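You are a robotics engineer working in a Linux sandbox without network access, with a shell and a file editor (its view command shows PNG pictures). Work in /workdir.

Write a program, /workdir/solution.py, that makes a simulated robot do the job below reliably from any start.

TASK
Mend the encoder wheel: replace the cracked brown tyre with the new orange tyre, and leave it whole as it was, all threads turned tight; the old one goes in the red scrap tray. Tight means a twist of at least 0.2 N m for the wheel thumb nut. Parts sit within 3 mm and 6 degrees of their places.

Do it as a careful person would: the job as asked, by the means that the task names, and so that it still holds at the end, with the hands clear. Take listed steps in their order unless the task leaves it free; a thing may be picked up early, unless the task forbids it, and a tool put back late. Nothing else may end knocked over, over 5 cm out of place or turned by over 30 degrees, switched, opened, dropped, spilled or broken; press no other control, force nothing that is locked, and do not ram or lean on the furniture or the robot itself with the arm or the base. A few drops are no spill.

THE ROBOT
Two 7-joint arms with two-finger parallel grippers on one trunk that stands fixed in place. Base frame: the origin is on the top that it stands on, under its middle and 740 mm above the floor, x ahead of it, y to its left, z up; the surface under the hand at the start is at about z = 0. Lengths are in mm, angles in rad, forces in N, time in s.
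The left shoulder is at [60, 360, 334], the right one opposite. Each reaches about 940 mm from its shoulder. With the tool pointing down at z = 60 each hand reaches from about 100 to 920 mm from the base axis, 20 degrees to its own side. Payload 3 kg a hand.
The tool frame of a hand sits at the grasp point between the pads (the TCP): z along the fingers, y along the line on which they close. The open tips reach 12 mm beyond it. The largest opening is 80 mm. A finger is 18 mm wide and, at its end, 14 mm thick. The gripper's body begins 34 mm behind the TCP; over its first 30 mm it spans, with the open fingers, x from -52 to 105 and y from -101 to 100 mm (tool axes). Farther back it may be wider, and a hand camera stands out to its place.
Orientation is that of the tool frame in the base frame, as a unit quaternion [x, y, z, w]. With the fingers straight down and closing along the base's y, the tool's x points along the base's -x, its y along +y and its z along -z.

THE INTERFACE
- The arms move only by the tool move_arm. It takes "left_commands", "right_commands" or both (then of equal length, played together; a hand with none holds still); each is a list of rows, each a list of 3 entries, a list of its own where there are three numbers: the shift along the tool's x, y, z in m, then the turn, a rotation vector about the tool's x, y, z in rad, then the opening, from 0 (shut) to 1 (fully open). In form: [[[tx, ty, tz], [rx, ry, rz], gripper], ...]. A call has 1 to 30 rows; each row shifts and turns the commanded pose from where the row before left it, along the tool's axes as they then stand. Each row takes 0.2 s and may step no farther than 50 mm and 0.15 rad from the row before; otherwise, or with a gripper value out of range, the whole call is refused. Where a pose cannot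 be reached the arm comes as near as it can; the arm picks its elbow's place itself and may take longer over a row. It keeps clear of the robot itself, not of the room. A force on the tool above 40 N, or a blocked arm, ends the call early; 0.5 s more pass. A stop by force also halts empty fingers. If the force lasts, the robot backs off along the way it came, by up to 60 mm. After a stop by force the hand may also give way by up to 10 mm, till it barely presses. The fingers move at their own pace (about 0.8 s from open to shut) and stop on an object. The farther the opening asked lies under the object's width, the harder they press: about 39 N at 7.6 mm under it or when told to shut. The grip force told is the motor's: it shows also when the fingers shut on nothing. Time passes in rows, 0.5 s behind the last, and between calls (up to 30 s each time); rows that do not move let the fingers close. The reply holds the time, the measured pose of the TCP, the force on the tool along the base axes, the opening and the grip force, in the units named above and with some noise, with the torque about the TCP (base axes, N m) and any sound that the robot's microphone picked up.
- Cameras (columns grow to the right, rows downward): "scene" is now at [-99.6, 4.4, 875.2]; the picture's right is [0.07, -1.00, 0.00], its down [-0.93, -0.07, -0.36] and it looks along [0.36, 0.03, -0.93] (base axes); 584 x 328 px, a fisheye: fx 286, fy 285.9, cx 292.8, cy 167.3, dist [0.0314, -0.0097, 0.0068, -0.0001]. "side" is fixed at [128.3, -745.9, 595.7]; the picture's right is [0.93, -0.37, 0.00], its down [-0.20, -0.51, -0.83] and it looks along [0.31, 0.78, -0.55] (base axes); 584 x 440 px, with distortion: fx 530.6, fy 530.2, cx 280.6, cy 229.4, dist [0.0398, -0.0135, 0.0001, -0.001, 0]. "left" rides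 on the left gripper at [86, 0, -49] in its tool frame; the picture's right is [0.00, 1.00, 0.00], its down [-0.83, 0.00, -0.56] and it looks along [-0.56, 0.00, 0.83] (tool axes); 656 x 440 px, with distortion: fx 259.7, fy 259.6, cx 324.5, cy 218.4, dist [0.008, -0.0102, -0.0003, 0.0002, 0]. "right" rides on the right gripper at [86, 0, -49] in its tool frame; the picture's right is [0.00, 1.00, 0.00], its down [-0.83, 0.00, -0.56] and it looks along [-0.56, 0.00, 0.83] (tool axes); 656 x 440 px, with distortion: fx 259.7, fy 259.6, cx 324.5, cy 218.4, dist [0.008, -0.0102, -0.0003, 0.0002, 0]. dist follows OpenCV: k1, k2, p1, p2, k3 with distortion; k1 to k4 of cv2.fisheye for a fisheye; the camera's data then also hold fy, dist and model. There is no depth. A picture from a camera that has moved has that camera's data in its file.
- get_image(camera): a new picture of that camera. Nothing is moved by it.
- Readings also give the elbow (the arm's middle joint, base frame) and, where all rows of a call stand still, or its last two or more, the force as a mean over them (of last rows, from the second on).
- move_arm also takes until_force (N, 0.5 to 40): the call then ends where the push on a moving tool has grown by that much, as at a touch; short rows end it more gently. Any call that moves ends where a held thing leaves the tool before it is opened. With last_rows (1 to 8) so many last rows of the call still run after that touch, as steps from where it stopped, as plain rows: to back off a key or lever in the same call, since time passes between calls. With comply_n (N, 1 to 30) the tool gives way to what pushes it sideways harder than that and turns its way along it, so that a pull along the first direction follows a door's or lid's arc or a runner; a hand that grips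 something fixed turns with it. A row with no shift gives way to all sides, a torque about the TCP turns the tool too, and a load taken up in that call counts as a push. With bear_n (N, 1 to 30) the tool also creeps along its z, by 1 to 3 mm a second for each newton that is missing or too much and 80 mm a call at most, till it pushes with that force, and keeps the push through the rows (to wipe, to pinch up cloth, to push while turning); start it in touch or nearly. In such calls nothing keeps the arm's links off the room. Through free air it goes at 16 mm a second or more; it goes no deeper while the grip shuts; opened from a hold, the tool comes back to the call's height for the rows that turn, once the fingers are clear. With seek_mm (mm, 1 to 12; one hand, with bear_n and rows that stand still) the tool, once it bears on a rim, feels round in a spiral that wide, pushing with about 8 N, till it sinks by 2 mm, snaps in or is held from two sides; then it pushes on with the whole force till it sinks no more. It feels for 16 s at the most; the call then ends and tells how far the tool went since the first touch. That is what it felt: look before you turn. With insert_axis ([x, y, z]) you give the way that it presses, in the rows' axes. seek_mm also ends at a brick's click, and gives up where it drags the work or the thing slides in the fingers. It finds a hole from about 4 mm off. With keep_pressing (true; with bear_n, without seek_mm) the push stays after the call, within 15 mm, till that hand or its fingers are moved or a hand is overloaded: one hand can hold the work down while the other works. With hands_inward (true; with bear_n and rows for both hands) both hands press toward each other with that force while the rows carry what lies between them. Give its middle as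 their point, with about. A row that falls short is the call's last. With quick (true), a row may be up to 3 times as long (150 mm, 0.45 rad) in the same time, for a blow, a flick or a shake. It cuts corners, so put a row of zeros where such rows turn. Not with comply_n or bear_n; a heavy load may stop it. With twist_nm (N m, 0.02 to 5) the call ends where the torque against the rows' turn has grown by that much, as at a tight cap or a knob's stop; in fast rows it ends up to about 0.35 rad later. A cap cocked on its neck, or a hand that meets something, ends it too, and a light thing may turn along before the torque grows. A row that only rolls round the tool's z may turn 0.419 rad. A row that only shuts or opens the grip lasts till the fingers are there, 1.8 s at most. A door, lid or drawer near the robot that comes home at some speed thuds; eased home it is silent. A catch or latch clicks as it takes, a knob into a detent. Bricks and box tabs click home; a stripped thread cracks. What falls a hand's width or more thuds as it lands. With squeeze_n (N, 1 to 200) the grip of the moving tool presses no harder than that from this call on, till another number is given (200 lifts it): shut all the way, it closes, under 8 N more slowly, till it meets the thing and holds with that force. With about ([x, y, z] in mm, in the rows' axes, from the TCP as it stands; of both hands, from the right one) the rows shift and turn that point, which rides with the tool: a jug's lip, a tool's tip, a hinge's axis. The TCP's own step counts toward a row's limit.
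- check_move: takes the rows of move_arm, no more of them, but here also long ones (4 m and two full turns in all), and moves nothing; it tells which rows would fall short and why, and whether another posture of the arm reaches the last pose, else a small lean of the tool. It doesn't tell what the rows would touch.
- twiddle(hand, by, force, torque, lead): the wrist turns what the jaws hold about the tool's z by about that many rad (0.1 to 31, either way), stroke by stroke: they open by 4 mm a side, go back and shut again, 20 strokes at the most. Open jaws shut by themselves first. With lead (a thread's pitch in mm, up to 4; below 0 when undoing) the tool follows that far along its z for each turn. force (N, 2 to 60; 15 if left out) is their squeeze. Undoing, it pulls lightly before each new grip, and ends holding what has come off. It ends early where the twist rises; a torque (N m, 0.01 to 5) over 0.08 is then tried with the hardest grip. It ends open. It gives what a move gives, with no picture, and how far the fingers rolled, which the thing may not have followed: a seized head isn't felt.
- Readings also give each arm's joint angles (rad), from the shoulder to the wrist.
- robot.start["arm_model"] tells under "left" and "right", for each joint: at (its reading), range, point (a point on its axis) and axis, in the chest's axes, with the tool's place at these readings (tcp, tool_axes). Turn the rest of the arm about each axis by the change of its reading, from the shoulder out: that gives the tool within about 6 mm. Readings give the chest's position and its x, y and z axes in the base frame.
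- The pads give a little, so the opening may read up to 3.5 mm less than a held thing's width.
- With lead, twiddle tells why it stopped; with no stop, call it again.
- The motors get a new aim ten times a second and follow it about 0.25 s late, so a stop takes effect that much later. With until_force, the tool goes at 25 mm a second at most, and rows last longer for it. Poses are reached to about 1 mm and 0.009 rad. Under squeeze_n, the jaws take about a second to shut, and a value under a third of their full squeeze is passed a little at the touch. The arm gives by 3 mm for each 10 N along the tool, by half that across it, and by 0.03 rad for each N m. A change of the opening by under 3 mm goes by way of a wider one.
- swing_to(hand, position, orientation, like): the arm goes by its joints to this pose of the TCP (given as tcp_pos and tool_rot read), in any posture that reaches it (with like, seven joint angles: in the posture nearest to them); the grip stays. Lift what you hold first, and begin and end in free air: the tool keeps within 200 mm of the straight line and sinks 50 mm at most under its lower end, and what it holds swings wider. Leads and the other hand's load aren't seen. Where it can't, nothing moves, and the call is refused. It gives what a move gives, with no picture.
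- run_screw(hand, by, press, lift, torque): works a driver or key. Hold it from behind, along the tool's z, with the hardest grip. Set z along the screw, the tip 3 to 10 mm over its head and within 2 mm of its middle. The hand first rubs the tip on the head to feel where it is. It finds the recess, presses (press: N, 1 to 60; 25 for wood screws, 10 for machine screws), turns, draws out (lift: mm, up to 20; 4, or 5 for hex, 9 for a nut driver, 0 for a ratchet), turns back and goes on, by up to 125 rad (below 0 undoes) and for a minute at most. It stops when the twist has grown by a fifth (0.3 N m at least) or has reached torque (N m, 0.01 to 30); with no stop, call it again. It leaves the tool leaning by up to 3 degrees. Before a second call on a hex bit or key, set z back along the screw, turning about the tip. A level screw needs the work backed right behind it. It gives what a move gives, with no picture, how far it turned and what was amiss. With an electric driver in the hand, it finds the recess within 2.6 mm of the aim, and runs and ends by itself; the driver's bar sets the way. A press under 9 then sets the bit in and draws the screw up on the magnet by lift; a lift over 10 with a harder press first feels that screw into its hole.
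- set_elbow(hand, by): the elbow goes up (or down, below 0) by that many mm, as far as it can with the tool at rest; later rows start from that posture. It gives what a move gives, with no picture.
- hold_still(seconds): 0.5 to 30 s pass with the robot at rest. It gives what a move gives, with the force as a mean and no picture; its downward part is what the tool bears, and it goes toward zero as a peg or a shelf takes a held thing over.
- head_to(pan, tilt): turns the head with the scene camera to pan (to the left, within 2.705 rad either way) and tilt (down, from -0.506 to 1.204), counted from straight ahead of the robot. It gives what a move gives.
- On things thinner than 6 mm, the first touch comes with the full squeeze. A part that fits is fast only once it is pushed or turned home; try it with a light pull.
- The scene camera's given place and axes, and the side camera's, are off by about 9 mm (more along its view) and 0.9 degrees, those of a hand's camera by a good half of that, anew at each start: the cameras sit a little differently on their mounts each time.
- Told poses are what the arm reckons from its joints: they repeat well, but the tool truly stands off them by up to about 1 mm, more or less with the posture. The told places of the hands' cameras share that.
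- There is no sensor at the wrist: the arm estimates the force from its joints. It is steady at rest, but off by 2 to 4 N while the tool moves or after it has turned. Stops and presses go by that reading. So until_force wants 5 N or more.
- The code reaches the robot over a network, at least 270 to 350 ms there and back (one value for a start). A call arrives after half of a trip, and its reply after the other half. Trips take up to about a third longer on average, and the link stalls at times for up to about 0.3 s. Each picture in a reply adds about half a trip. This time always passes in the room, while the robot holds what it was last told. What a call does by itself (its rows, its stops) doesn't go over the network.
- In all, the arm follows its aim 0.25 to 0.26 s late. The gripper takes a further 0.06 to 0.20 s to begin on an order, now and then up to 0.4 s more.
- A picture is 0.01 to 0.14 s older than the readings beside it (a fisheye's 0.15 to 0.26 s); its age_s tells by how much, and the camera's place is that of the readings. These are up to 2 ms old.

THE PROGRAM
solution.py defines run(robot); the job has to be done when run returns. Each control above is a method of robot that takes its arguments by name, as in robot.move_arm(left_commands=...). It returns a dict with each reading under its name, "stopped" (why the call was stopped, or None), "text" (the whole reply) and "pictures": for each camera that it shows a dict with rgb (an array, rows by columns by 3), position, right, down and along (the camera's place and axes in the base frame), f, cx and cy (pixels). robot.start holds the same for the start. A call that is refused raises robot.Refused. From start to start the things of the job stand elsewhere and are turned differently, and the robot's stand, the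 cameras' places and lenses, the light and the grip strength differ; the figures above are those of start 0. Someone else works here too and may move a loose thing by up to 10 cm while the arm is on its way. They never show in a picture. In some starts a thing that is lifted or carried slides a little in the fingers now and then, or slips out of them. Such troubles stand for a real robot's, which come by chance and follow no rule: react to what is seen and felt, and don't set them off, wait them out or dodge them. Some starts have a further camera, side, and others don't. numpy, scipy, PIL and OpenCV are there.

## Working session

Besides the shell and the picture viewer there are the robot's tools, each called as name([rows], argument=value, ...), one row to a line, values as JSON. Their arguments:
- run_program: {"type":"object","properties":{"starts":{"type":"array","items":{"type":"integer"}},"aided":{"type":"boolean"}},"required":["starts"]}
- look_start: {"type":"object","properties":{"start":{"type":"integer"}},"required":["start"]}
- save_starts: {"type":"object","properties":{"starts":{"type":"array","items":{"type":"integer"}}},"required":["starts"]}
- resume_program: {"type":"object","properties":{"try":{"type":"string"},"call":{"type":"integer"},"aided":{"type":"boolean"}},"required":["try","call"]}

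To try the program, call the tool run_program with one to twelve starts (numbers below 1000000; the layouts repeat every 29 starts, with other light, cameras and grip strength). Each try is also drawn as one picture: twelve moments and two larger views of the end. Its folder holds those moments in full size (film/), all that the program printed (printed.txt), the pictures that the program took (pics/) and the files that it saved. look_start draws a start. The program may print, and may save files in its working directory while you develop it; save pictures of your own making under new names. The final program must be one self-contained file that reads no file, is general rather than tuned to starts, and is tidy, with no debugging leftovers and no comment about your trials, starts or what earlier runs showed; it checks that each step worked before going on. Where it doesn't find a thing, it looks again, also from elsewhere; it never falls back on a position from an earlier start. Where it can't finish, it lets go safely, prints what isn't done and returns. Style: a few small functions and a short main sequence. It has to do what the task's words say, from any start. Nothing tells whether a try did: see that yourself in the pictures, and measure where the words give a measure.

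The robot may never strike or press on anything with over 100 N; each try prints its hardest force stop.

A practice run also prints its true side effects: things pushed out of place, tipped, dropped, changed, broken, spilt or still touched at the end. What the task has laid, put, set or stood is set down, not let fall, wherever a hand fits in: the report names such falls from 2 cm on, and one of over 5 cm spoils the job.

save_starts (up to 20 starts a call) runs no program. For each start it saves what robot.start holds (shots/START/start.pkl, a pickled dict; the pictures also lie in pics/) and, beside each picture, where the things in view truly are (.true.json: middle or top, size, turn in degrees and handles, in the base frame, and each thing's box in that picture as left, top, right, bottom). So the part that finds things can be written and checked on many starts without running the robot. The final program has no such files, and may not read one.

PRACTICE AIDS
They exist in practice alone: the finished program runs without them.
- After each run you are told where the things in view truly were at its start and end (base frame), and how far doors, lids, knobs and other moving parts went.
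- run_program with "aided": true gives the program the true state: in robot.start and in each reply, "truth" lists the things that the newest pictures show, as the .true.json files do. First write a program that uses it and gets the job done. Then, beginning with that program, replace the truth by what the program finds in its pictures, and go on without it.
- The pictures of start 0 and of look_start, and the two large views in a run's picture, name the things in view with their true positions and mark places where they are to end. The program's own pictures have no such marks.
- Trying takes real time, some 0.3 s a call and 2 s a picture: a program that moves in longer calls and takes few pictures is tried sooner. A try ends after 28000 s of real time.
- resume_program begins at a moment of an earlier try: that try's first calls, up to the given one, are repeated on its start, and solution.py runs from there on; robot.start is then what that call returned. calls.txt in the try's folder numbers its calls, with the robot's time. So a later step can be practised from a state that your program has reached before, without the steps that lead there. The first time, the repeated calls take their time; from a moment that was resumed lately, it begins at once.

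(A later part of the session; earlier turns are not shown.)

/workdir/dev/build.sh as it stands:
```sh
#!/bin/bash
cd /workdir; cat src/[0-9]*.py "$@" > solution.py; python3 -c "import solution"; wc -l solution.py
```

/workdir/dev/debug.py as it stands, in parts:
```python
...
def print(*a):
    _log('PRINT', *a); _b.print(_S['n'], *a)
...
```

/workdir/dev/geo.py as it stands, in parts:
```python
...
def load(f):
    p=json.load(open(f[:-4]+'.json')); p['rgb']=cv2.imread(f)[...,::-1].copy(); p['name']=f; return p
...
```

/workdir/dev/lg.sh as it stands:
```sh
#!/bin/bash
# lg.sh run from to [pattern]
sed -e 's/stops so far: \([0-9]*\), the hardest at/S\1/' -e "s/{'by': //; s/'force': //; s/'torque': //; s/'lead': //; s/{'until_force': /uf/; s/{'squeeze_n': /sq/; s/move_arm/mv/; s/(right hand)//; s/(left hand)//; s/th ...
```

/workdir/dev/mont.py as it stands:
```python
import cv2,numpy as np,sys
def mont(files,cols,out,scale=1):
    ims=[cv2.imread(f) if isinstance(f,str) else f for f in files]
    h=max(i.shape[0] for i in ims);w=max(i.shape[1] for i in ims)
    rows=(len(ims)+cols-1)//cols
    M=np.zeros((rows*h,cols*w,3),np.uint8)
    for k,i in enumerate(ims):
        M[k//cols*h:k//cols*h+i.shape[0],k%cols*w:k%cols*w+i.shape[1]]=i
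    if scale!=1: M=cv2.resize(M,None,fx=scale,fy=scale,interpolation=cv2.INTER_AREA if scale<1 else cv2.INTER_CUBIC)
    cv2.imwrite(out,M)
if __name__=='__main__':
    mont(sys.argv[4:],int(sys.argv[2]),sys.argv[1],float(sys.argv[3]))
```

View /workdir/runs/052_start179178/film.png

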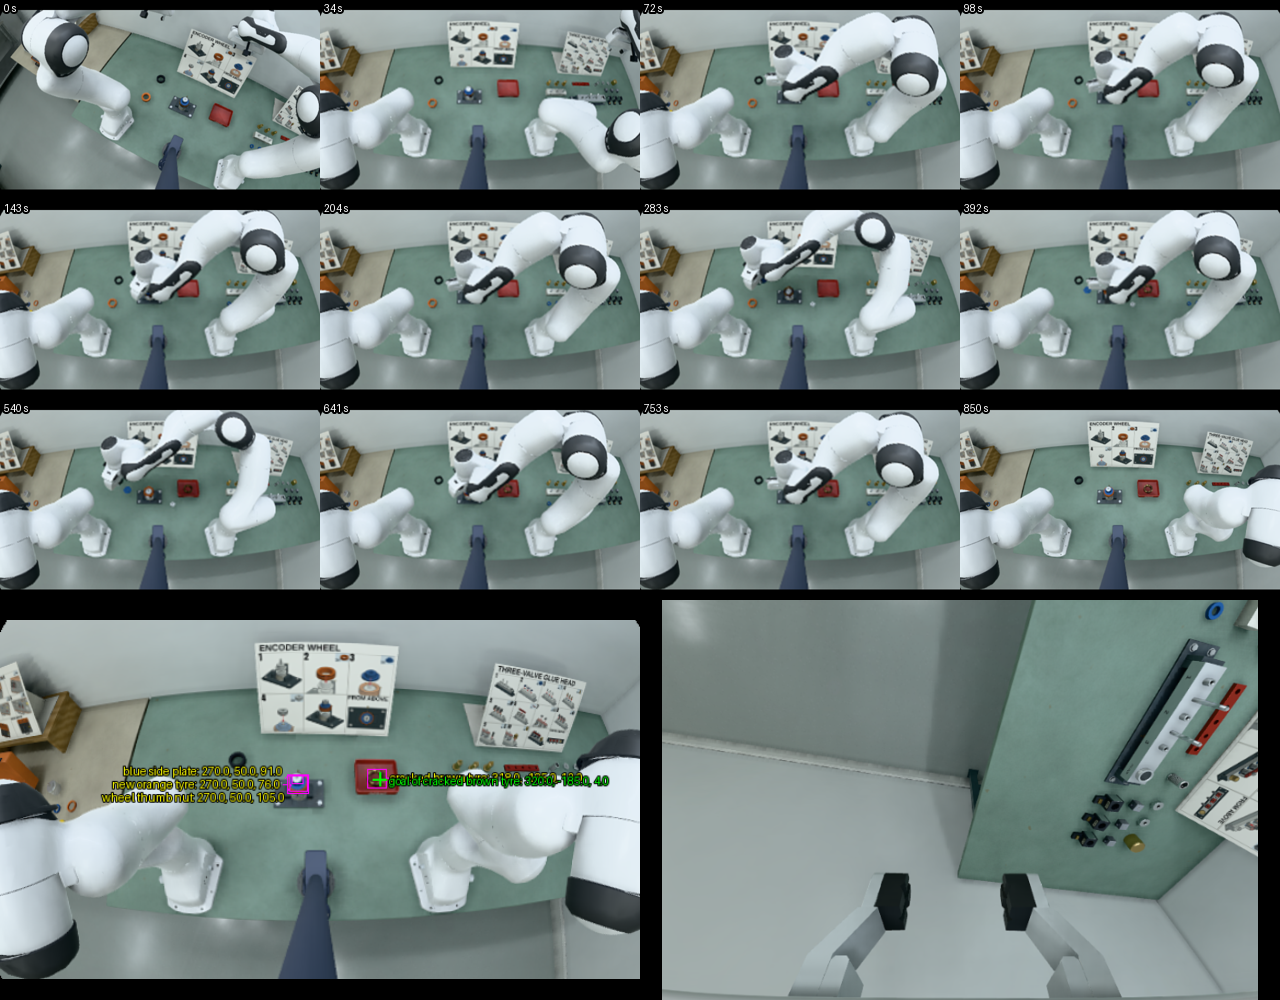

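```bash
cd /workdir; sed -n 195,300p runs/052_start179178/calls.txt | cut -c1-160; ls runs/052_start179178/pics | grep png | tr '\n' ' '
```

```text
195 351.0 s get_image
196 351.8 s check_move
197 352.1 s check_move
198 357.4 s move_arm
199 358.6 s move_arm
200 358.9 s get_image
201 360.4 s check_move
202 361.7 s move_arm
203 362.0 s check_move
204 366.1 s move_arm
205 367.9 s move_arm
206 368.3 s get_image
207 371.2 s move_arm
208 371.6 s get_image
209 374.1 s move_arm
210 376.1 s move_arm
211 378.9 s move_arm
212 381.8 s move_arm
213 382.1 s check_move
214 387.2 s move_arm
215 387.6 s get_image
216 391.6 s move_arm
217 391.9 s get_image
218 393.6 s move_arm
219 394.1 s get_image
220 395.9 s move_arm
221 396.2 s get_image
222 399.4 s move_arm
223 400.7 s move_arm
224 401.1 s get_image
225 404.4 s move_arm
226 405.6 s move_arm
227 406.0 s get_image
228 407.7 s move_arm
229 408.1 s get_image
230 411.3 s move_arm
231 412.6 s move_arm
232 412.9 s get_image
233 414.5 s move_arm
234 414.9 s get_image
235 418.0 s move_arm
236 419.3 s move_arm
237 419.7 s get_image
238 421.4 s move_arm
239 421.7 s get_image
240 424.9 s move_arm
241 426.2 s move_arm
242 426.6 s get_image
243 428.2 s move_arm
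244 428.6 s get_image
245 432.1 s move_arm
246 433.4 s move_arm
247 433.7 s get_image
248 435.5 s move_arm
249 435.9 s get_image
250 438.7 s move_arm
251 440.0 s move_arm
252 440.4 s get_image
253 442.2 s move_arm
254 442.6 s get_image
255 446.1 s move_arm
256 447.4 s move_arm
257 449.4 s move_arm
258 449.8 s check_move
259 450.2 s get_image
260 450.8 s check_move
261 451.2 s check_move
262 454.6 s move_arm
263 456.3 s move_arm
264 456.7 s get_image
265 459.8 s move_arm
266 463.1 s move_arm
267 464.2 s move_arm
268 465.5 s move_arm
269 467.2 s move_arm
270 468.9 s move_arm
271 469.3 s check_move
272 469.7 s check_move
273 471.1 s move_arm
274 471.5 s get_image
275 472.9 s check_move
276 474.2 s move_arm
277 474.5 s check_move
278 476.0 s move_arm
279 477.7 s move_arm
280 478.1 s get_image
281 480.9 s move_arm
282 481.3 s get_image
283 483.8 s move_arm
284 485.8 s move_arm
285 487.7 s move_arm
286 490.6 s move_arm
287 490.9 s check_move
288 494.4 s move_arm
289 494.8 s get_image
290 499.2 s move_arm
291 499.6 s get_image
292 501.3 s move_arm
293 501.8 s get_image
294 503.5 s move_arm
295 503.9 s get_image
296 510.0 s move_arm
297 511.2 s move_arm
298 512.5 s move_arm
299 514.1 s move_arm
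300 515.4 s move_arm
000_left.png 000_right.png 000_scene.png 000_side.png 018_scene.png 027_right.png 030_right.png 032_right.png 035_right.png 037_right.png 040_right.png 046_right.png 051_right.png 053_right.png 059_right.png 066_right.png 074_right.png 082_right.png 090_right.png 097_right.png 105_right.png 112_right.png 119_right.png 129_right.png 136_right.png 144_right.png 149_right.png 161_right.png 166_right.png 168_right.png 170_right.png 177_right.png 184_right.png 197_right.png 201_right.png 206_right.png 208_right.png 217_right.png 221_right.png 229_right.png 232_right.png 237_right.png 243_right.png 246_right.png 253_right.png 256_right.png 258_right.png 260_right.png 263_right.png 266_right.png 268_right.png 272_right.png 274_right.png 277_right.png 279_right.png 282_right.png 284_right.png 287_right.png 290_right.png 293_right.png 295_right.png 300_right.png 305_right.png 316_right.png 322_right.png 324_right.png 332_right.png 334_right.png 336_right.png 338_right.png 348_right.png 352_right.png 360_right.png 362_right.png 370_right.png 372_right.png 381_right.png 385_right.png 391_right.png 393_right.png 401_right.png 403_right.png 405_right.png 412_right.png 419_right.png 425_right.png 432_right.png 438_right.png 444_right.png 451_right.png 457_right.png 463_right.png 470_right.png 476_right.png 482_right.png 489_right.png 495_right.png 501_right.png 511_right.png 513_right.png 
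```

```bash
cd /workdir; cat > dev/s2.py <<'EOF'
import sys,cv2,json,numpy as np
sys.path.insert(0,'dev')
from mont import mont
run=sys.argv[1]; ims=[]
for n in sys.argv[3:]:
    import glob
    f=glob.glob(f'runs/{run}/pics/{n}_*.png')[0]
    im=cv2.imread(f); j=json.load(open(f[:-3]+'json'))
    if sys.argv[2]=='crop': im=im[170:440,165:485].copy()
    else: im=cv2.resize(im,None,fx=.6,fy=.6,interpolation=cv2.INTER_AREA)
    cv2.putText(im,n,(4,16),0,0.6,(0,255,255),2); ims.append(im)
    print(n,{k:np.round(v,2).tolist() for k,v in j.items() if k in('position','along')})
mont(ims,4,'dev/a.png')
EOF
python3 dev/s2.py 052_start179178 crop 229 232 237 243 246 253 256 258 260 263 266 268 272 332 334 336 338
```

```text
229 {'position': [230.6, -185.3, 198.9], 'along': [0.56, 0.0, -0.83]}
232 {'position': [230.6, -185.3, 198.9], 'along': [0.56, 0.0, -0.83]}
237 {'position': [198.8, 177.5, 199.4], 'along': [0.4, 0.4, -0.83]}
243 {'position': [302.3, 229.2, 110.3], 'along': [-0.49, 0.28, -0.83]}
246 {'position': [303.4, 230.9, 84.9], 'along': [-0.49, 0.28, -0.82]}
253 {'position': [182.6, 50.1, 198.6], 'along': [0.56, -0.0, -0.83]}
256 {'position': [183.7, 49.8, 151.0], 'along': [0.56, 0.0, -0.83]}
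258 {'position': [184.7, 51.3, 149.8], 'along': [0.56, -0.01, -0.83]}
260 {'position': [184.7, 50.7, 149.8], 'along': [0.56, -0.0, -0.83]}
263 {'position': [184.5, 50.2, 149.9], 'along': [0.56, -0.0, -0.83]}
266 {'position': [184.8, 49.2, 149.6], 'along': [0.56, -0.0, -0.83]}
268 {'position': [185.7, 50.3, 149.5], 'along': [0.56, -0.0, -0.83]}
272 {'position': [185.4, 50.6, 149.7], 'along': [0.56, -0.0, -0.83]}
332 {'position': [184.0, 50.6, 198.5], 'along': [0.56, -0.01, -0.83]}
334 {'position': [182.6, 49.7, 149.1], 'along': [0.56, -0.01, -0.83]}
336 {'position': [183.1, 50.2, 149.8], 'along': [0.56, 0.0, -0.83]}
338 {'position': [183.3, 49.6, 149.5], 'along': [0.56, 0.0, -0.83]}
```

View /workdir/dev/a.png

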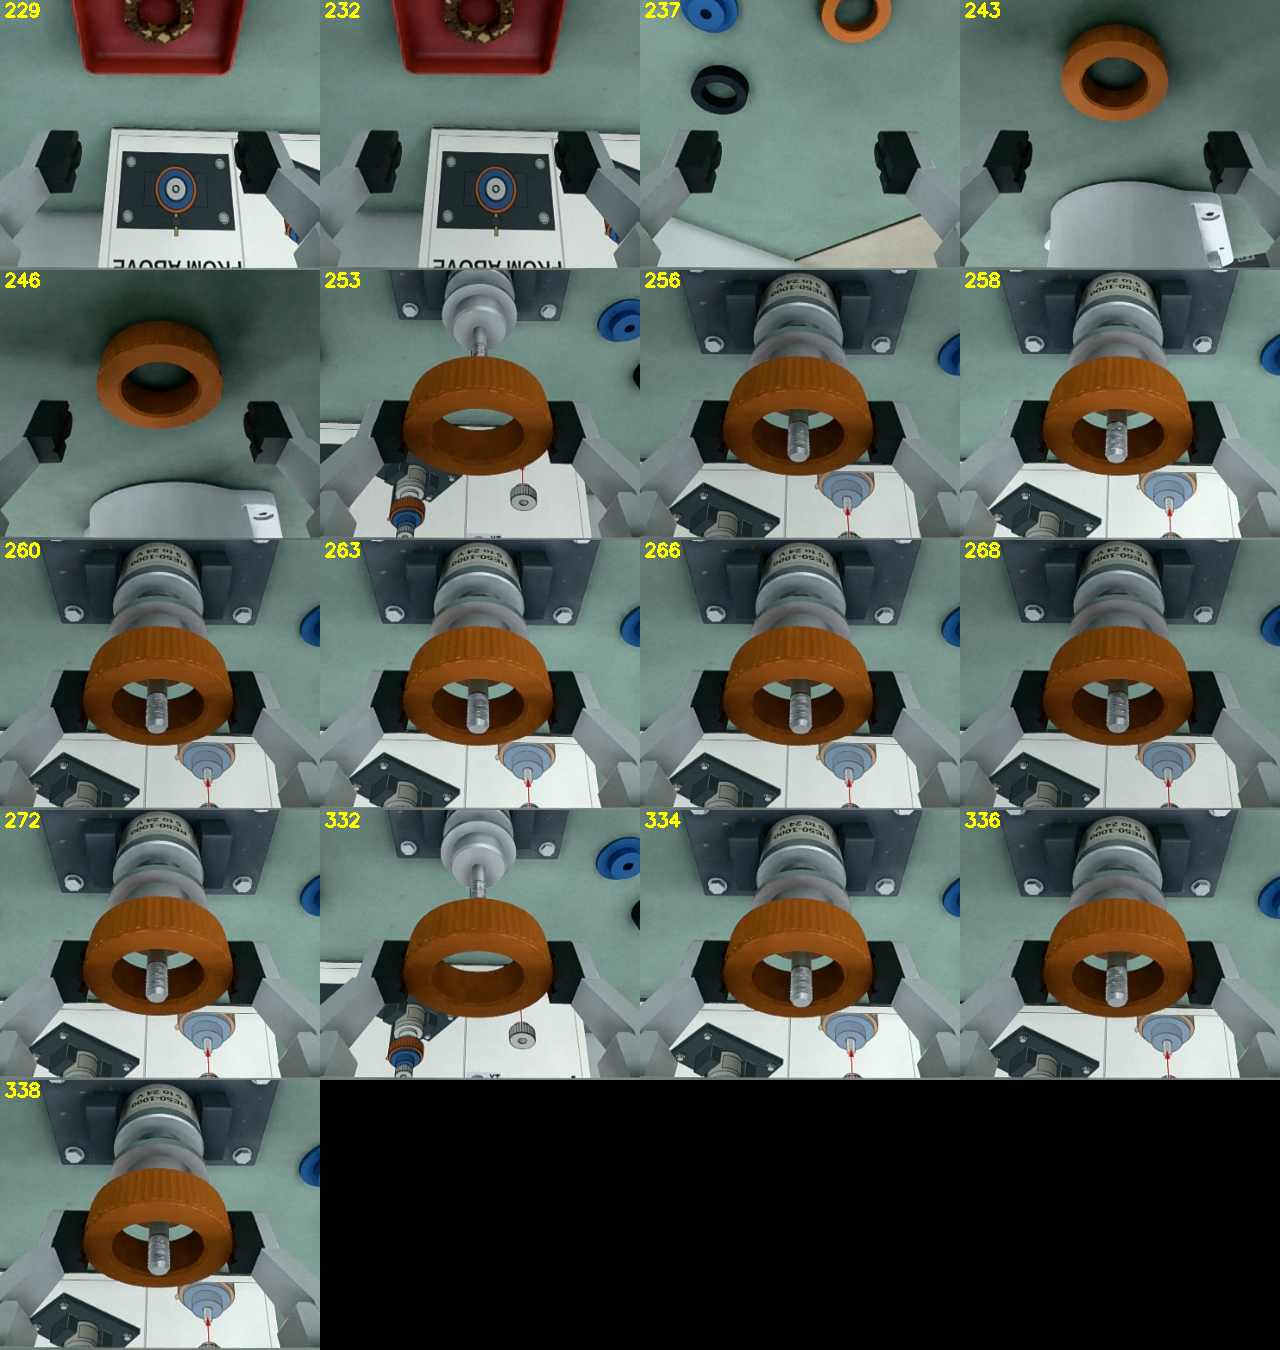

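```bash
cd /workdir; dev/build.sh dev/debug.py
```

```text
1240 solution.py
```

run_program(starts=[179178,153389,949770])

```text
start 179178: the program ran to its end; ended at 761 s after 415 calls; force stops 0; side effects: none; picture: runs/053_start179178/film.png
truly, at the start (base frame, mm): new orange tyre middle [229.0, 274.0, 8.0], turned 115.0 degrees; blue side plate middle [270.0, 50.0, 91.0], turned -90.0 degrees; wheel thumb nut middle [270.0, 50.0, 105.0], turned -90.0 degrees; cracked brown tyre middle [270.0, 50.0, 76.0], turned -90.0 degrees; scrap top [320.0, -185.0, 4.0], turned -90.0 degrees; leaflet middle [579.0, -32.0, 133.0], turned -92.0 degrees; red scrap tray middle [320.0, -185.0, 14.0], turned -90.0 degrees; smooth black tyre middle [385.0, 250.0, 8.0], turned -90.0 degrees
truly, at the end (base frame, mm): new orange tyre middle [270.0, 50.0, 76.0], turned -51.0 degrees; blue side plate middle [270.0, 50.0, 91.0], turned 163.0 degrees; wheel thumb nut middle [270.0, 50.0, 105.0], turned 49.0 degrees; cracked brown tyre middle [318.0, -184.0, 12.0], turned -90.0 degrees; scrap top [320.0, -185.0, 4.0], turned -90.0 degrees
205 Trouble: the new tyre has moved
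415 The wheel has its new tyre, the nut is tight, and the old tyre is in the tray.

start 153389: the program ran to its end; ended at 743 s after 401 calls; force stops 0; side effects: none; picture: runs/053_start153389/film.png
truly, at the start (base frame, mm): new orange tyre middle [307.0, 384.0, 8.0], turned -11.0 degrees; blue side plate middle [220.0, 100.0, 91.0], turned -90.0 degrees; wheel thumb nut middle [220.0, 100.0, 105.0], turned -90.0 degrees; cracked brown tyre middle [220.0, 100.0, 76.0], turned -90.0 degrees; scrap top [270.0, -135.0, 4.0], turned -90.0 degrees; leaflet middle [521.0, 19.0, 133.0], turned -92.0 degrees; smooth black tyre middle [335.0, 300.0, 8.0], turned -90.0 degrees
truly, at the end (base frame, mm): new orange tyre middle [219.0, 100.0, 76.0], turned -103.0 degrees; blue side plate middle [220.0, 100.0, 91.0], turned -94.0 degrees; wheel thumb nut middle [220.0, 100.0, 105.0], turned -143.0 degrees; cracked brown tyre middle [269.0, -134.0, 12.0], turned -90.0 degrees; scrap top [270.0, -135.0, 4.0], turned -90.0 degrees
401 The wheel has its new tyre, the nut is tight, and the old tyre is in the tray.

start 949770: the program ran to its end; ended at 862 s after 451 calls; force stops 0; side effects: none; picture: runs/053_start949770/film.png
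truly, at the start (base frame, mm): new orange tyre middle [149.0, 135.0, 8.0], turned 106.0 degrees; blue side plate middle [270.0, 0.0, 91.0], turned -90.0 degrees; wheel thumb nut middle [270.0, 0.0, 105.0], turned -90.0 degrees; cracked brown tyre middle [270.0, 0.0, 76.0], turned -90.0 degrees; scrap top [320.0, -235.0, 4.0], turned -90.0 degrees; leaflet middle [561.0, -14.0, 133.0], turned -96.0 degrees; smooth black tyre middle [385.0, 200.0, 8.0], turned -90.0 degrees; red scrap tray middle [320.0, -235.0, 14.0], turned -90.0 degrees; core tube middle [365.0, -515.0, 26.0], turned -90.0 degrees
truly, at the end (base frame, mm): new orange tyre middle [270.0, 0.0, 76.0], turned -19.0 degrees; blue side plate middle [270.0, 0.0, 91.0], turned -93.0 degrees; wheel thumb nut middle [270.0, 0.0, 105.0], turned -130.0 degrees; cracked brown tyre middle [319.0, -234.0, 12.0], turned -90.0 degrees; scrap top [320.0, -236.0, 4.0], turned -90.0 degrees
249 Trouble: the new tyre has moved
451 The wheel has its new tyre, the nut is tight, and the old tyre is in the tray.
```

```bash
cd /workdir; cat > solution.py <<'EOF'
import numpy as np
def run(robot):
    def show(tag, r): print(tag, r["right_tcp_pos"], r["right_tool_rot"], 'F', r["right_contact_force"], 'T', r["right_torque"], r["right_gripper_width"], (r.get("stopped") or '')[:90])
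    def row(z): return [[0, 0, z / 1000], [0, 0, 0], 0]
    show('start', robot.start)
    show('7N', robot.move_arm(right_commands=[row(1)] * 22, until_force=7))
    show('still', robot.hold_still(seconds=1))
    for k in range(3):
        r = robot.hold_still(seconds=0.5)
        left = r["right_tcp_pos"][2] - 79
        if left < 1: break
        show('again', robot.move_arm(right_commands=[row(1)] * int(left), until_force=7))
        show('still', robot.hold_still(seconds=1))
EOF
for r in 179178 949770; do n=$(grep "PRINT Trouble" runs/053_start$r/log.txt | cut -d' ' -f1); W=150 dev/lg.sh 053_start$r $((n-7)) $((n+8)) 'POSE|PRINT|FIT.*\[0. 0.\] up'; done; grep -h "move_arm.* 2[0-9] {'until_force': 7}" runs/04[6-8]*/log.txt runs/05[013]*/log.txt | awk '{print $10}' | tr -d ']' | awk '$1>70 && $1<99 {printf "%d\n",$1}' | sort -n | uniq -c | tr '\n' ';'
```

```text
199 338 FIT fit_any_way<lie_among new tyre [227.66 271.92 11. ] [0. 0.] up q 0.64
200 338 POSE pick_up right [227.66 271.92 16.5 ] yaw 2.62 [-0. 0. -1.] clear 15 strain 0 cpu 0.1
205 347 FIT fit_any_way<lie_near new tyre [237.49 280.12 13.88] [0. 0.] up q 0.01
205 347 PRINT Trouble: the new tyre has moved
207 349 POSE vantage right [274.97 288.08 150. ] yaw 1.90 [-0. 0. -1.] clear 20 strain 0 cpu 0.1
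210 352 FIT fit_any_way<lie_among new tyre [231.81 285.73 24.42] [0. 0.] up q 0.00
210 352 FIT fit_any_way<lie_among new tyre [220.76 350.42 11.71] [0. 0.] up q 0.62
211 352 POSE vantage right [284.24 319.27 150. ] yaw 1.90 [-0. 0. -1.] clear 20 strain 0 cpu 0.1
243 455 FIT fit_any_way<lie_among new tyre [147.21 134.99 11.03] [0. 0.] up q 0.65
244 455 POSE pick_up right [147.21 134.99 16.53] yaw 2.62 [-0. 0. -1.] clear 18 strain 0 cpu 0.1
249 466 FIT fit_any_way<lie_near new tyre [153.19 145.23 7.81] [0. 0.] up q 0.02
249 466 PRINT Trouble: the new tyre has moved
251 468 POSE vantage right [147.21 134.99 150. ] yaw 1.90 [-0. 0. -1.] clear 27 strain 0 cpu 0.2
254 471 FIT fit_any_way<lie_among new tyre [147.37 148.66 1.7 ] [0. 0.] up q 0.02
254 471 FIT fit_any_way<lie_among new tyre [150.07 187.28 10.86] [0. 0.] up q 0.62
255 471 POSE vantage right [150.07 187.28 150. ] yaw 1.90 [-0. 0. -1.] clear 18 strain 0 cpu 0.1
      1 81;     16 82;     16 83;      4 84;      1 85;      2 86;      1 88;      5 94;      7 95;      1 96;
```

resume_program(try="052_start179178", call=221)

```text
start 179178: the program ran to its end; ended at 418 s after 11 calls; force stops 0; side effects: et tyre is still touched; picture: runs/054_start179178/film.png
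truly, at the start (base frame, mm): new orange tyre middle [229.0, 274.0, 8.0], turned 115.0 degrees; blue side plate middle [270.0, 50.0, 91.0], turned -90.0 degrees; wheel thumb nut middle [270.0, 50.0, 105.0], turned -90.0 degrees; cracked brown tyre middle [270.0, 50.0, 76.0], turned -90.0 degrees; scrap top [320.0, -185.0, 4.0], turned -90.0 degrees; leaflet middle [579.0, -32.0, 133.0], turned -92.0 degrees; red scrap tray middle [320.0, -185.0, 14.0], turned -90.0 degrees; smooth black tyre middle [385.0, 250.0, 8.0], turned -90.0 degrees
truly, at the end (base frame, mm): new orange tyre middle [271.0, 50.0, 76.0], turned -35.0 degrees; blue side plate middle [318.0, 188.0, 7.0], turned 150.0 degrees; wheel thumb nut middle [218.0, -86.0, 8.0], turned 32.0 degrees; cracked brown tyre middle [318.0, -185.0, 12.0], turned -90.0 degrees; scrap top [320.0, -185.0, 4.0], turned -90.0 degrees; smooth black tyre middle [385.0, 250.0, 8.0], turned -90.0 degrees; red scrap tray middle [320.0, -185.0, 14.0], turned -90.0 degrees; leaflet middle [579.0, -32.0, 133.0], turned -92.0 degrees
start [270.9, 50.1, 101.0] [0.0, 1.0, -0.002, 0.0] F [-0.1, 0.9, -2.4] T [-0.25, 0.03, 0.09] 54.9 
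7N [270.6, 49.9, 95.3] [0.0, 1.0, 0.002, 0.0] F [0.7, 0.6, -0.8] T [0.01, 0.2, 0.0] 54.9 stopped in row 9 (right hand): the force on the tool changed by as much as was asked; the 
still [270.6, 49.8, 95.2] [0.0, 1.0, 0.002, 0.0] F [0.2, -0.1, -0.9] T [0.11, 0.23, 0.02] 54.9 
again [270.6, 49.8, 95.2] [0.0, 1.0, 0.002, 0.0] F [0.5, -1.0, 0.7] T [-0.04, -0.01, -0.06] 54.9 stopped in row 4 (right hand): the force on the tool changed by as much as was asked; the 
still [270.5, 49.8, 95.1] [0.0, 1.0, 0.002, 0.0] F [-0.7, -1.3, 1.2] T [-0.02, -0.17, -0.05] 54.9 
again [270.3, 49.8, 94.8] [0.0, 1.0, 0.002, 0.0] F [-0.1, 0.8, 0.9] T [-0.26, 0.02, 0.09] 54.9 stopped in row 4 (right hand): the force on the tool changed by as much as was asked; the 
still [270.3, 49.8, 94.8] [0.0, 1.0, 0.002, 0.0] F [-0.4, 0.8, 0.8] T [-0.3, 0.06, 0.11] 54.9 
again [270.3, 49.8, 82.9] [0.0, 1.0, 0.002, 0.0] F [-1.5, -1.0, 0.3] T [0.12, -0.06, -0.11] 54.9 stopped in row 15 (right hand): the force on the tool changed by as much as was asked; the
still [270.3, 49.7, 82.9] [0.0, 1.0, 0.002, 0.0] F [-1.1, -0.8, 0.0] T [0.15, -0.03, -0.1] 54.9
```

```bash
cd /workdir; dev/build.sh; cmp solution.py dev/final_052.py && echo same
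```

```text
1168 solution.py
same
```

run_program(starts=[639743,201730,380940,155546,636245,431248,970933,543432,530681,971673,359012,645812])

```text
start 639743: the program ran to its end; ended at 764 s after 440 calls; force stops 0; side effects: none; picture: runs/055_start639743/film.png
truly, at the start (base frame, mm): new orange tyre middle [67.0, 198.0, 8.0], turned 93.0 degrees; blue side plate middle [220.0, 100.0, 91.0], turned -90.0 degrees; wheel thumb nut middle [220.0, 100.0, 105.0], turned -90.0 degrees; cracked brown tyre middle [220.0, 100.0, 76.0], turned -90.0 degrees; scrap top [270.0, -135.0, 4.0], turned -90.0 degrees; leaflet middle [489.0, 208.0, 133.0], turned -91.0 degrees; smooth black tyre middle [335.0, 300.0, 8.0], turned -90.0 degrees; red scrap tray middle [270.0, -135.0, 14.0], turned -90.0 degrees
truly, at the end (base frame, mm): new orange tyre middle [220.0, 100.0, 76.0], turned -14.0 degrees; blue side plate middle [219.0, 100.0, 91.0], turned 12.0 degrees; wheel thumb nut middle [220.0, 100.0, 105.0], turned -114.0 degrees; cracked brown tyre middle [269.0, -134.0, 12.0], turned -89.0 degrees; scrap top [270.0, -135.0, 4.0], turned -90.0 degrees
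Trouble: the thumb nut slipped out of the fingers
Trouble: the side plate slipped out of the fingers
The wheel has its new tyre, the nut is tight, and the old tyre is in the tray.

start 201730: the program ran to its end; ended at 963 s after 513 calls; force stops 0; side effects: none; picture: runs/055_start201730/film.png
truly, at the start (base frame, mm): new orange tyre middle [234.0, 198.0, 8.0], turned 41.0 degrees; blue side plate middle [220.0, 50.0, 91.0], turned -90.0 degrees; wheel thumb nut middle [220.0, 50.0, 105.0], turned -90.0 degrees; cracked brown tyre middle [220.0, 50.0, 76.0], turned -90.0 degrees; scrap top [270.0, -185.0, 4.0], turned -90.0 degrees; leaflet middle [478.0, -48.0, 133.0], turned -87.0 degrees; smooth black tyre middle [335.0, 250.0, 8.0], turned -90.0 degrees
truly, at the end (base frame, mm): new orange tyre middle [220.0, 50.0, 76.0], turned -5.0 degrees; blue side plate middle [220.0, 50.0, 91.0], turned -144.0 degrees; wheel thumb nut middle [220.0, 50.0, 105.0], turned -27.0 degrees; cracked brown tyre middle [269.0, -183.0, 12.0], turned -89.0 degrees; scrap top [270.0, -185.0, 4.0], turned -90.0 degrees
Trouble: the side plate has moved
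The wheel has its new tyre, the nut is tight, and the old tyre is in the tray.

start 380940: the program ran to its end; ended at 667 s after 397 calls; force stops 0; side effects: none; picture: runs/055_start380940/film.png
truly, at the start (base frame, mm): new orange tyre middle [200.0, -40.0, 8.0], turned 88.0 degrees; blue side plate middle [270.0, 50.0, 91.0], turned -90.0 degrees; wheel thumb nut middle [270.0, 50.0, 105.0], turned -90.0 degrees; cracked brown tyre middle [270.0, 50.0, 76.0], turned -90.0 degrees; scrap top [320.0, -185.0, 4.0], turned -90.0 degrees; leaflet middle [583.0, 60.0, 133.0], turned -89.0 degrees; smooth black tyre middle [385.0, 250.0, 8.0], turned -90.0 degrees; core tube middle [365.0, -465.0, 26.0], turned -90.0 degrees; red scrap tray middle [320.0, -185.0, 14.0], turned -90.0 degrees; core tube middle [361.0, -525.0, 26.0], turned -90.0 degrees; needle holder middle [295.0, -505.0, 14.0], turned -90.0 degrees; core tube middle [365.0, -585.0, 26.0], turned -90.0 degrees
truly, at the end (base frame, mm): new orange tyre middle [270.0, 50.0, 76.0], turned 73.0 degrees; blue side plate middle [270.0, 50.0, 91.0], turned -100.0 degrees; wheel thumb nut middle [270.0, 50.0, 105.0], turned -89.0 degrees; cracked brown tyre middle [319.0, -184.0, 12.0], turned -90.0 degrees; scrap top [320.0, -185.0, 4.0], turned -90.0 degrees
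The wheel has its new tyre, the nut is tight, and the old tyre is in the tray.

start 155546: the program ran to its end; ended at 776 s after 426 calls; force stops 0; side effects: none; picture: runs/055_start155546/film.png
truly, at the start (base frame, mm): new orange tyre middle [151.0, 177.0, 8.0], turned 123.0 degrees; blue side plate middle [270.0, 50.0, 91.0], turned -90.0 degrees; wheel thumb nut middle [270.0, 50.0, 105.0], turned -90.0 degrees; cracked brown tyre middle [270.0, 50.0, 76.0], turned -90.0 degrees; scrap top [320.0, -185.0, 4.0], turned -90.0 degrees; leaflet middle [529.0, 59.0, 133.0], turned -90.0 degrees; smooth black tyre middle [385.0, 250.0, 8.0], turned -90.0 degrees; red scrap tray middle [320.0, -185.0, 14.0], turned -90.0 degrees
truly, at the end (base frame, mm): new orange tyre middle [270.0, 49.0, 76.0], turned 28.0 degrees; blue side plate middle [269.0, 50.0, 91.0], turned -78.0 degrees; wheel thumb nut middle [270.0, 50.0, 105.0], turned -53.0 degrees; cracked brown tyre middle [317.0, -184.0, 12.0], turned -90.0 degrees; scrap top [320.0, -185.0, 4.0], turned -90.0 degrees
Trouble: the new tyre has moved
Trouble: the thumb nut slipped out of the fingers
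The wheel has its new tyre, the nut is tight, and the old tyre is in the tray.

start 636245: the program ran to its end; ended at 801 s after 429 calls; force stops 0; side effects: none; picture: runs/055_start636245/film.png
truly, at the start (base frame, mm): new orange tyre middle [178.0, 125.0, 8.0], turned -176.0 degrees; blue side plate middle [270.0, 0.0, 91.0], turned -90.0 degrees; wheel thumb nut middle [270.0, 0.0, 105.0], turned -90.0 degrees; cracked brown tyre middle [270.0, 0.0, 76.0], turned -90.0 degrees; scrap top [320.0, -235.0, 4.0], turned -90.0 degrees; leaflet middle [539.0, -88.0, 133.0], turned -101.0 degrees; smooth black tyre middle [385.0, 200.0, 8.0], turned -90.0 degrees; red scrap tray middle [320.0, -235.0, 14.0], turned -90.0 degrees
truly, at the end (base frame, mm): new orange tyre middle [271.0, 0.0, 76.0], turned -163.0 degrees; blue side plate middle [271.0, 0.0, 91.0], turned 42.0 degrees; wheel thumb nut middle [270.0, 0.0, 105.0], turned 49.0 degrees; cracked brown tyre middle [318.0, -235.0, 12.0], turned -90.0 degrees; scrap top [320.0, -235.0, 4.0], turned -90.0 degrees
The wheel has its new tyre, the nut is tight, and the old tyre is in the tray.

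start 431248: the program ran to its end; ended at 838 s after 468 calls; force stops 0; side effects: none; picture: runs/055_start431248/film.png
truly, at the start (base frame, mm): new orange tyre middle [115.0, 123.0, 8.0], turned 105.0 degrees; blue side plate middle [220.0, 50.0, 91.0], turned -90.0 degrees; wheel thumb nut middle [220.0, 50.0, 105.0], turned -90.0 degrees; cracked brown tyre middle [220.0, 50.0, 76.0], turned -90.0 degrees; scrap top [270.0, -185.0, 4.0], turned -90.0 degrees; leaflet middle [520.0, 107.0, 133.0], turned -87.0 degrees; smooth black tyre middle [335.0, 250.0, 8.0], turned -90.0 degrees; red scrap tray middle [270.0, -185.0, 14.0], turned -90.0 degrees
truly, at the end (base frame, mm): new orange tyre middle [220.0, 50.0, 76.0], turned -76.0 degrees; blue side plate middle [220.0, 51.0, 91.0], turned -18.0 degrees; wheel thumb nut middle [220.0, 50.0, 105.0], turned -33.0 degrees; cracked brown tyre middle [271.0, -184.0, 12.0], turned -90.0 degrees; scrap top [270.0, -185.0, 4.0], turned -90.0 degrees
Trouble: the side plate has moved
The wheel has its new tyre, the nut is tight, and the old tyre is in the tray.

start 970933: the program ran to its end; ended at 714 s after 384 calls; force stops 0; side effects: none; picture: runs/055_start970933/film.png
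truly, at the start (base frame, mm): new orange tyre middle [141.0, 90.0, 8.0], turned 16.0 degrees; blue side plate middle [270.0, 50.0, 91.0], turned -90.0 degrees; wheel thumb nut middle [270.0, 50.0, 105.0], turned -90.0 degrees; cracked brown tyre middle [270.0, 50.0, 76.0], turned -90.0 degrees; scrap top [320.0, -185.0, 4.0], turned -90.0 degrees; leaflet middle [547.0, 116.0, 133.0], turned -87.0 degrees; smooth black tyre middle [385.0, 250.0, 8.0], turned -90.0 degrees; red scrap tray middle [320.0, -185.0, 14.0], turned -90.0 degrees
truly, at the end (base frame, mm): new orange tyre middle [270.0, 50.0, 76.0], turned 15.0 degrees; blue side plate middle [270.0, 50.0, 91.0], turned 163.0 degrees; wheel thumb nut middle [270.0, 50.0, 105.0], turned -147.0 degrees; cracked brown tyre middle [318.0, -185.0, 12.0], turned -90.0 degrees; scrap top [320.0, -185.0, 4.0], turned -90.0 degrees
The wheel has its new tyre, the nut is tight, and the old tyre is in the tray.

start 543432: the program ran to its end; ended at 686 s after 395 calls; force stops 0; side effects: none; picture: runs/055_start543432/film.png
truly, at the start (base frame, mm): new orange tyre middle [270.0, 131.0, 8.0], turned -165.0 degrees; blue side plate middle [270.0, -150.0, 91.0], turned -90.0 degrees; wheel thumb nut middle [270.0, -150.0, 105.0], turned -90.0 degrees; cracked brown tyre middle [270.0, -150.0, 76.0], turned -90.0 degrees; scrap top [374.0, -74.0, 4.0], turned -91.0 degrees; leaflet middle [548.0, -183.0, 133.0], turned -90.0 degrees; smooth black tyre middle [385.0, 50.0, 8.0], turned -90.0 degrees; red scrap tray middle [374.0, -74.0, 14.0], turned -91.0 degrees
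truly, at the end (base frame, mm): new orange tyre middle [270.0, -149.0, 76.0], turned -166.0 degrees; blue side plate middle [270.0, -150.0, 91.0], turned -107.0 degrees; wheel thumb nut middle [270.0, -150.0, 105.0], turned 174.0 degrees; cracked brown tyre middle [386.0, -73.0, 12.0], turned -89.0 degrees; scrap top [374.0, -74.0, 4.0], turned -91.0 degrees
The wheel has its new tyre, the nut is tight, and the old tyre is in the tray.

start 530681: the program ran to its end; ended at 677 s after 390 calls; force stops 0; side effects: none; picture: runs/055_start530681/film.png
truly, at the start (base frame, mm): new orange tyre middle [188.0, -20.0, 8.0], turned 154.0 degrees; blue side plate middle [270.0, 0.0, 91.0], turned -90.0 degrees; wheel thumb nut middle [270.0, 0.0, 105.0], turned -90.0 degrees; cracked brown tyre middle [270.0, 0.0, 76.0], turned -90.0 degrees; scrap top [320.0, -235.0, 4.0], turned -90.0 degrees; leaflet middle [576.0, 88.0, 133.0], turned -91.0 degrees; smooth black tyre middle [385.0, 200.0, 8.0], turned -90.0 degrees; core tube middle [365.0, -515.0, 26.0], turned -90.0 degrees; plunger needle middle [295.0, -510.0, 29.0], turned -90.0 degrees; core tube middle [361.0, -575.0, 26.0], turned -90.0 degrees; plunger needle middle [295.0, -555.0, 29.0], turned -90.0 degrees; core tube middle [365.0, -635.0, 26.0], turned -90.0 degrees; plunger needle middle [295.0, -600.0, 29.0], turned -90.0 degrees; needle holder middle [295.0, -555.0, 14.0], turned -90.0 degrees; red scrap tray middle [320.0, -235.0, 14.0], turned -90.0 degrees
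truly, at the end (base frame, mm): new orange tyre middle [270.0, 0.0, 76.0], turned 137.0 degrees; blue side plate middle [270.0, 0.0, 91.0], turned -25.0 degrees; wheel thumb nut middle [270.0, 0.0, 105.0], turned -146.0 degrees; cracked brown tyre middle [320.0, -235.0, 12.0], turned -90.0 degrees; scrap top [320.0, -235.0, 4.0], turned -90.0 degrees
The wheel has its new tyre, the nut is tight, and the old tyre is in the tray.

start 971673: the program ran to its end; ended at 734 s after 403 calls; force stops 0; side effects: none; picture: runs/055_start971673/film.png
truly, at the start (base frame, mm): new orange tyre middle [220.0, 338.0, 8.0], turned 117.0 degrees; blue side plate middle [270.0, 150.0, 91.0], turned -90.0 degrees; wheel thumb nut middle [270.0, 150.0, 105.0], turned -90.0 degrees; cracked brown tyre middle [270.0, 150.0, 76.0], turned -90.0 degrees; scrap top [320.0, -85.0, 4.0], turned -90.0 degrees; leaflet middle [560.0, 88.0, 133.0], turned -92.0 degrees; smooth black tyre middle [385.0, 350.0, 8.0], turned -90.0 degrees; red scrap tray middle [320.0, -85.0, 14.0], turned -90.0 degrees
truly, at the end (base frame, mm): new orange tyre middle [270.0, 150.0, 76.0], turned -36.0 degrees; blue side plate middle [269.0, 150.0, 91.0], turned -104.0 degrees; wheel thumb nut middle [270.0, 150.0, 105.0], turned 25.0 degrees; cracked brown tyre middle [320.0, -85.0, 12.0], turned -90.0 degrees; scrap top [320.0, -85.0, 4.0], turned -90.0 degrees
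The wheel has its new tyre, the nut is tight, and the old tyre is in the tray.

start 359012: the program ran to its end; ended at 773 s after 449 calls; force stops 0; side effects: none; picture: runs/055_start359012/film.png
truly, at the start (base frame, mm): new orange tyre middle [218.0, 201.0, 8.0], turned 46.0 degrees; blue side plate middle [270.0, 50.0, 91.0], turned -90.0 degrees; wheel thumb nut middle [270.0, 50.0, 105.0], turned -90.0 degrees; cracked brown tyre middle [270.0, 50.0, 76.0], turned -90.0 degrees; scrap top [320.0, -185.0, 4.0], turned -90.0 degrees; leaflet middle [534.0, 15.0, 133.0], turned -91.0 degrees; smooth black tyre middle [385.0, 250.0, 8.0], turned -90.0 degrees; red scrap tray middle [320.0, -185.0, 14.0], turned -90.0 degrees
truly, at the end (base frame, mm): new orange tyre middle [270.0, 50.0, 76.0], turned 59.0 degrees; blue side plate middle [269.0, 50.0, 91.0], turned 158.0 degrees; wheel thumb nut middle [270.0, 50.0, 105.0], turned 41.0 degrees; cracked brown tyre middle [318.0, -184.0, 12.0], turned -90.0 degrees; scrap top [320.0, -185.0, 4.0], turned -90.0 degrees
Trouble: the side plate slipped out of the fingers
Trouble: the thumb nut slipped out of the fingers
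The wheel has its new tyre, the nut is tight, and the old tyre is in the tray.

start 645812: the program ran to its end; ended at 1247 s after 691 calls; force stops 14, the hardest at 68 N; side effects: none; picture: runs/055_start645812/film.png
truly, at the start (base frame, mm): new orange tyre middle [164.0, 201.0, 8.0], turned -107.0 degrees; blue side plate middle [270.0, -50.0, 91.0], turned -90.0 degrees; wheel thumb nut middle [270.0, -50.0, 105.0], turned -90.0 degrees; cracked brown tyre middle [270.0, -50.0, 76.0], turned -90.0 degrees; scrap top [320.0, -285.0, 4.0], turned -90.0 degrees; leaflet middle [548.0, -127.0, 133.0], turned -101.0 degrees; smooth black tyre middle [385.0, 150.0, 8.0], turned -90.0 degrees; red scrap tray middle [320.0, -285.0, 14.0], turned -90.0 degrees
truly, at the end (base frame, mm): new orange tyre middle [270.0, -50.0, 76.0], turned 162.0 degrees; blue side plate middle [270.0, -50.0, 91.0], turned -123.0 degrees; wheel thumb nut middle [270.0, -50.0, 105.0], turned 104.0 degrees; cracked brown tyre middle [323.0, -286.0, 12.0], turned 141.0 degrees; scrap top [320.0, -285.0, 4.0], turned -90.0 degrees
 measured one
Trouble: the left hand did not get up: stopped in row 3 (left hand): the force on the tool passed its limit at 46 N (the readings are from after the stop); the commanded pose is now the measured one
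Trouble: the left hand did not get up: stopped in row 3 (left hand): the force on the tool passed its limit at 68 N (the readings are from after the stop); the commanded pose is now the measured one
Trouble: the left hand did not get up: stopped in row 3 (left hand): the force on the tool passed its limit at 59 N (the readings are from after the stop); the commanded pose is now the measured one
Trouble: the left hand did not get up: stopped in row 3 (left hand): the force on the tool passed its limit at 56 N (the readings are from after the stop); the commanded pose is now the measured one
Trouble: the left hand did not get up: stopped in row 3 (left hand): the force on the tool passed its limit at 46 N (the readings are from after the stop); the commanded pose is now the measured one
Trouble: the left hand did not get up: stopped in row 2 (left hand): the force on the tool passed its limit at 40 N (the readings are from after the stop); the commanded pose is now the measured one
Trouble: the left hand did not get up: stopped in row 4 (left hand): the force on the tool passed its limit at 45 N (the readings are from after the stop); the commanded pose is now the measured one
Trouble: the left hand did not get up: stopped in row 3 (left hand): the force on the tool passed its limit at 55 N (the readings are from after the stop); the commanded pose is now the measured one
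Trouble: the left hand did not get up: stopped in row 3 (left hand): the force on the tool passed its limit at 59 N (the readings are from after the stop); the commanded pose is now the measured one
Trouble: the left hand did not get up: stopped in row 3 (left hand): the force on the tool passed its limit at 46 N (the readings are from after the stop); the commanded pose is now the measured one
Trouble: the left hand did not get up: stopped in row 3 (left hand): the force on the tool passed its limit at 45 N (the readings are from after the stop); the commanded pose is now the measured one
Trouble: the old tyre slipped out of the fingers
Trouble: the old tyre is held aslant
Trouble: the new tyre slipped out of the fingers
Trouble: the thumb nut slipped out of the fingers
Trouble: the thumb nut has moved
The wheel has its new tyre, the nut is tight, and the old tyre is in the tray.
```

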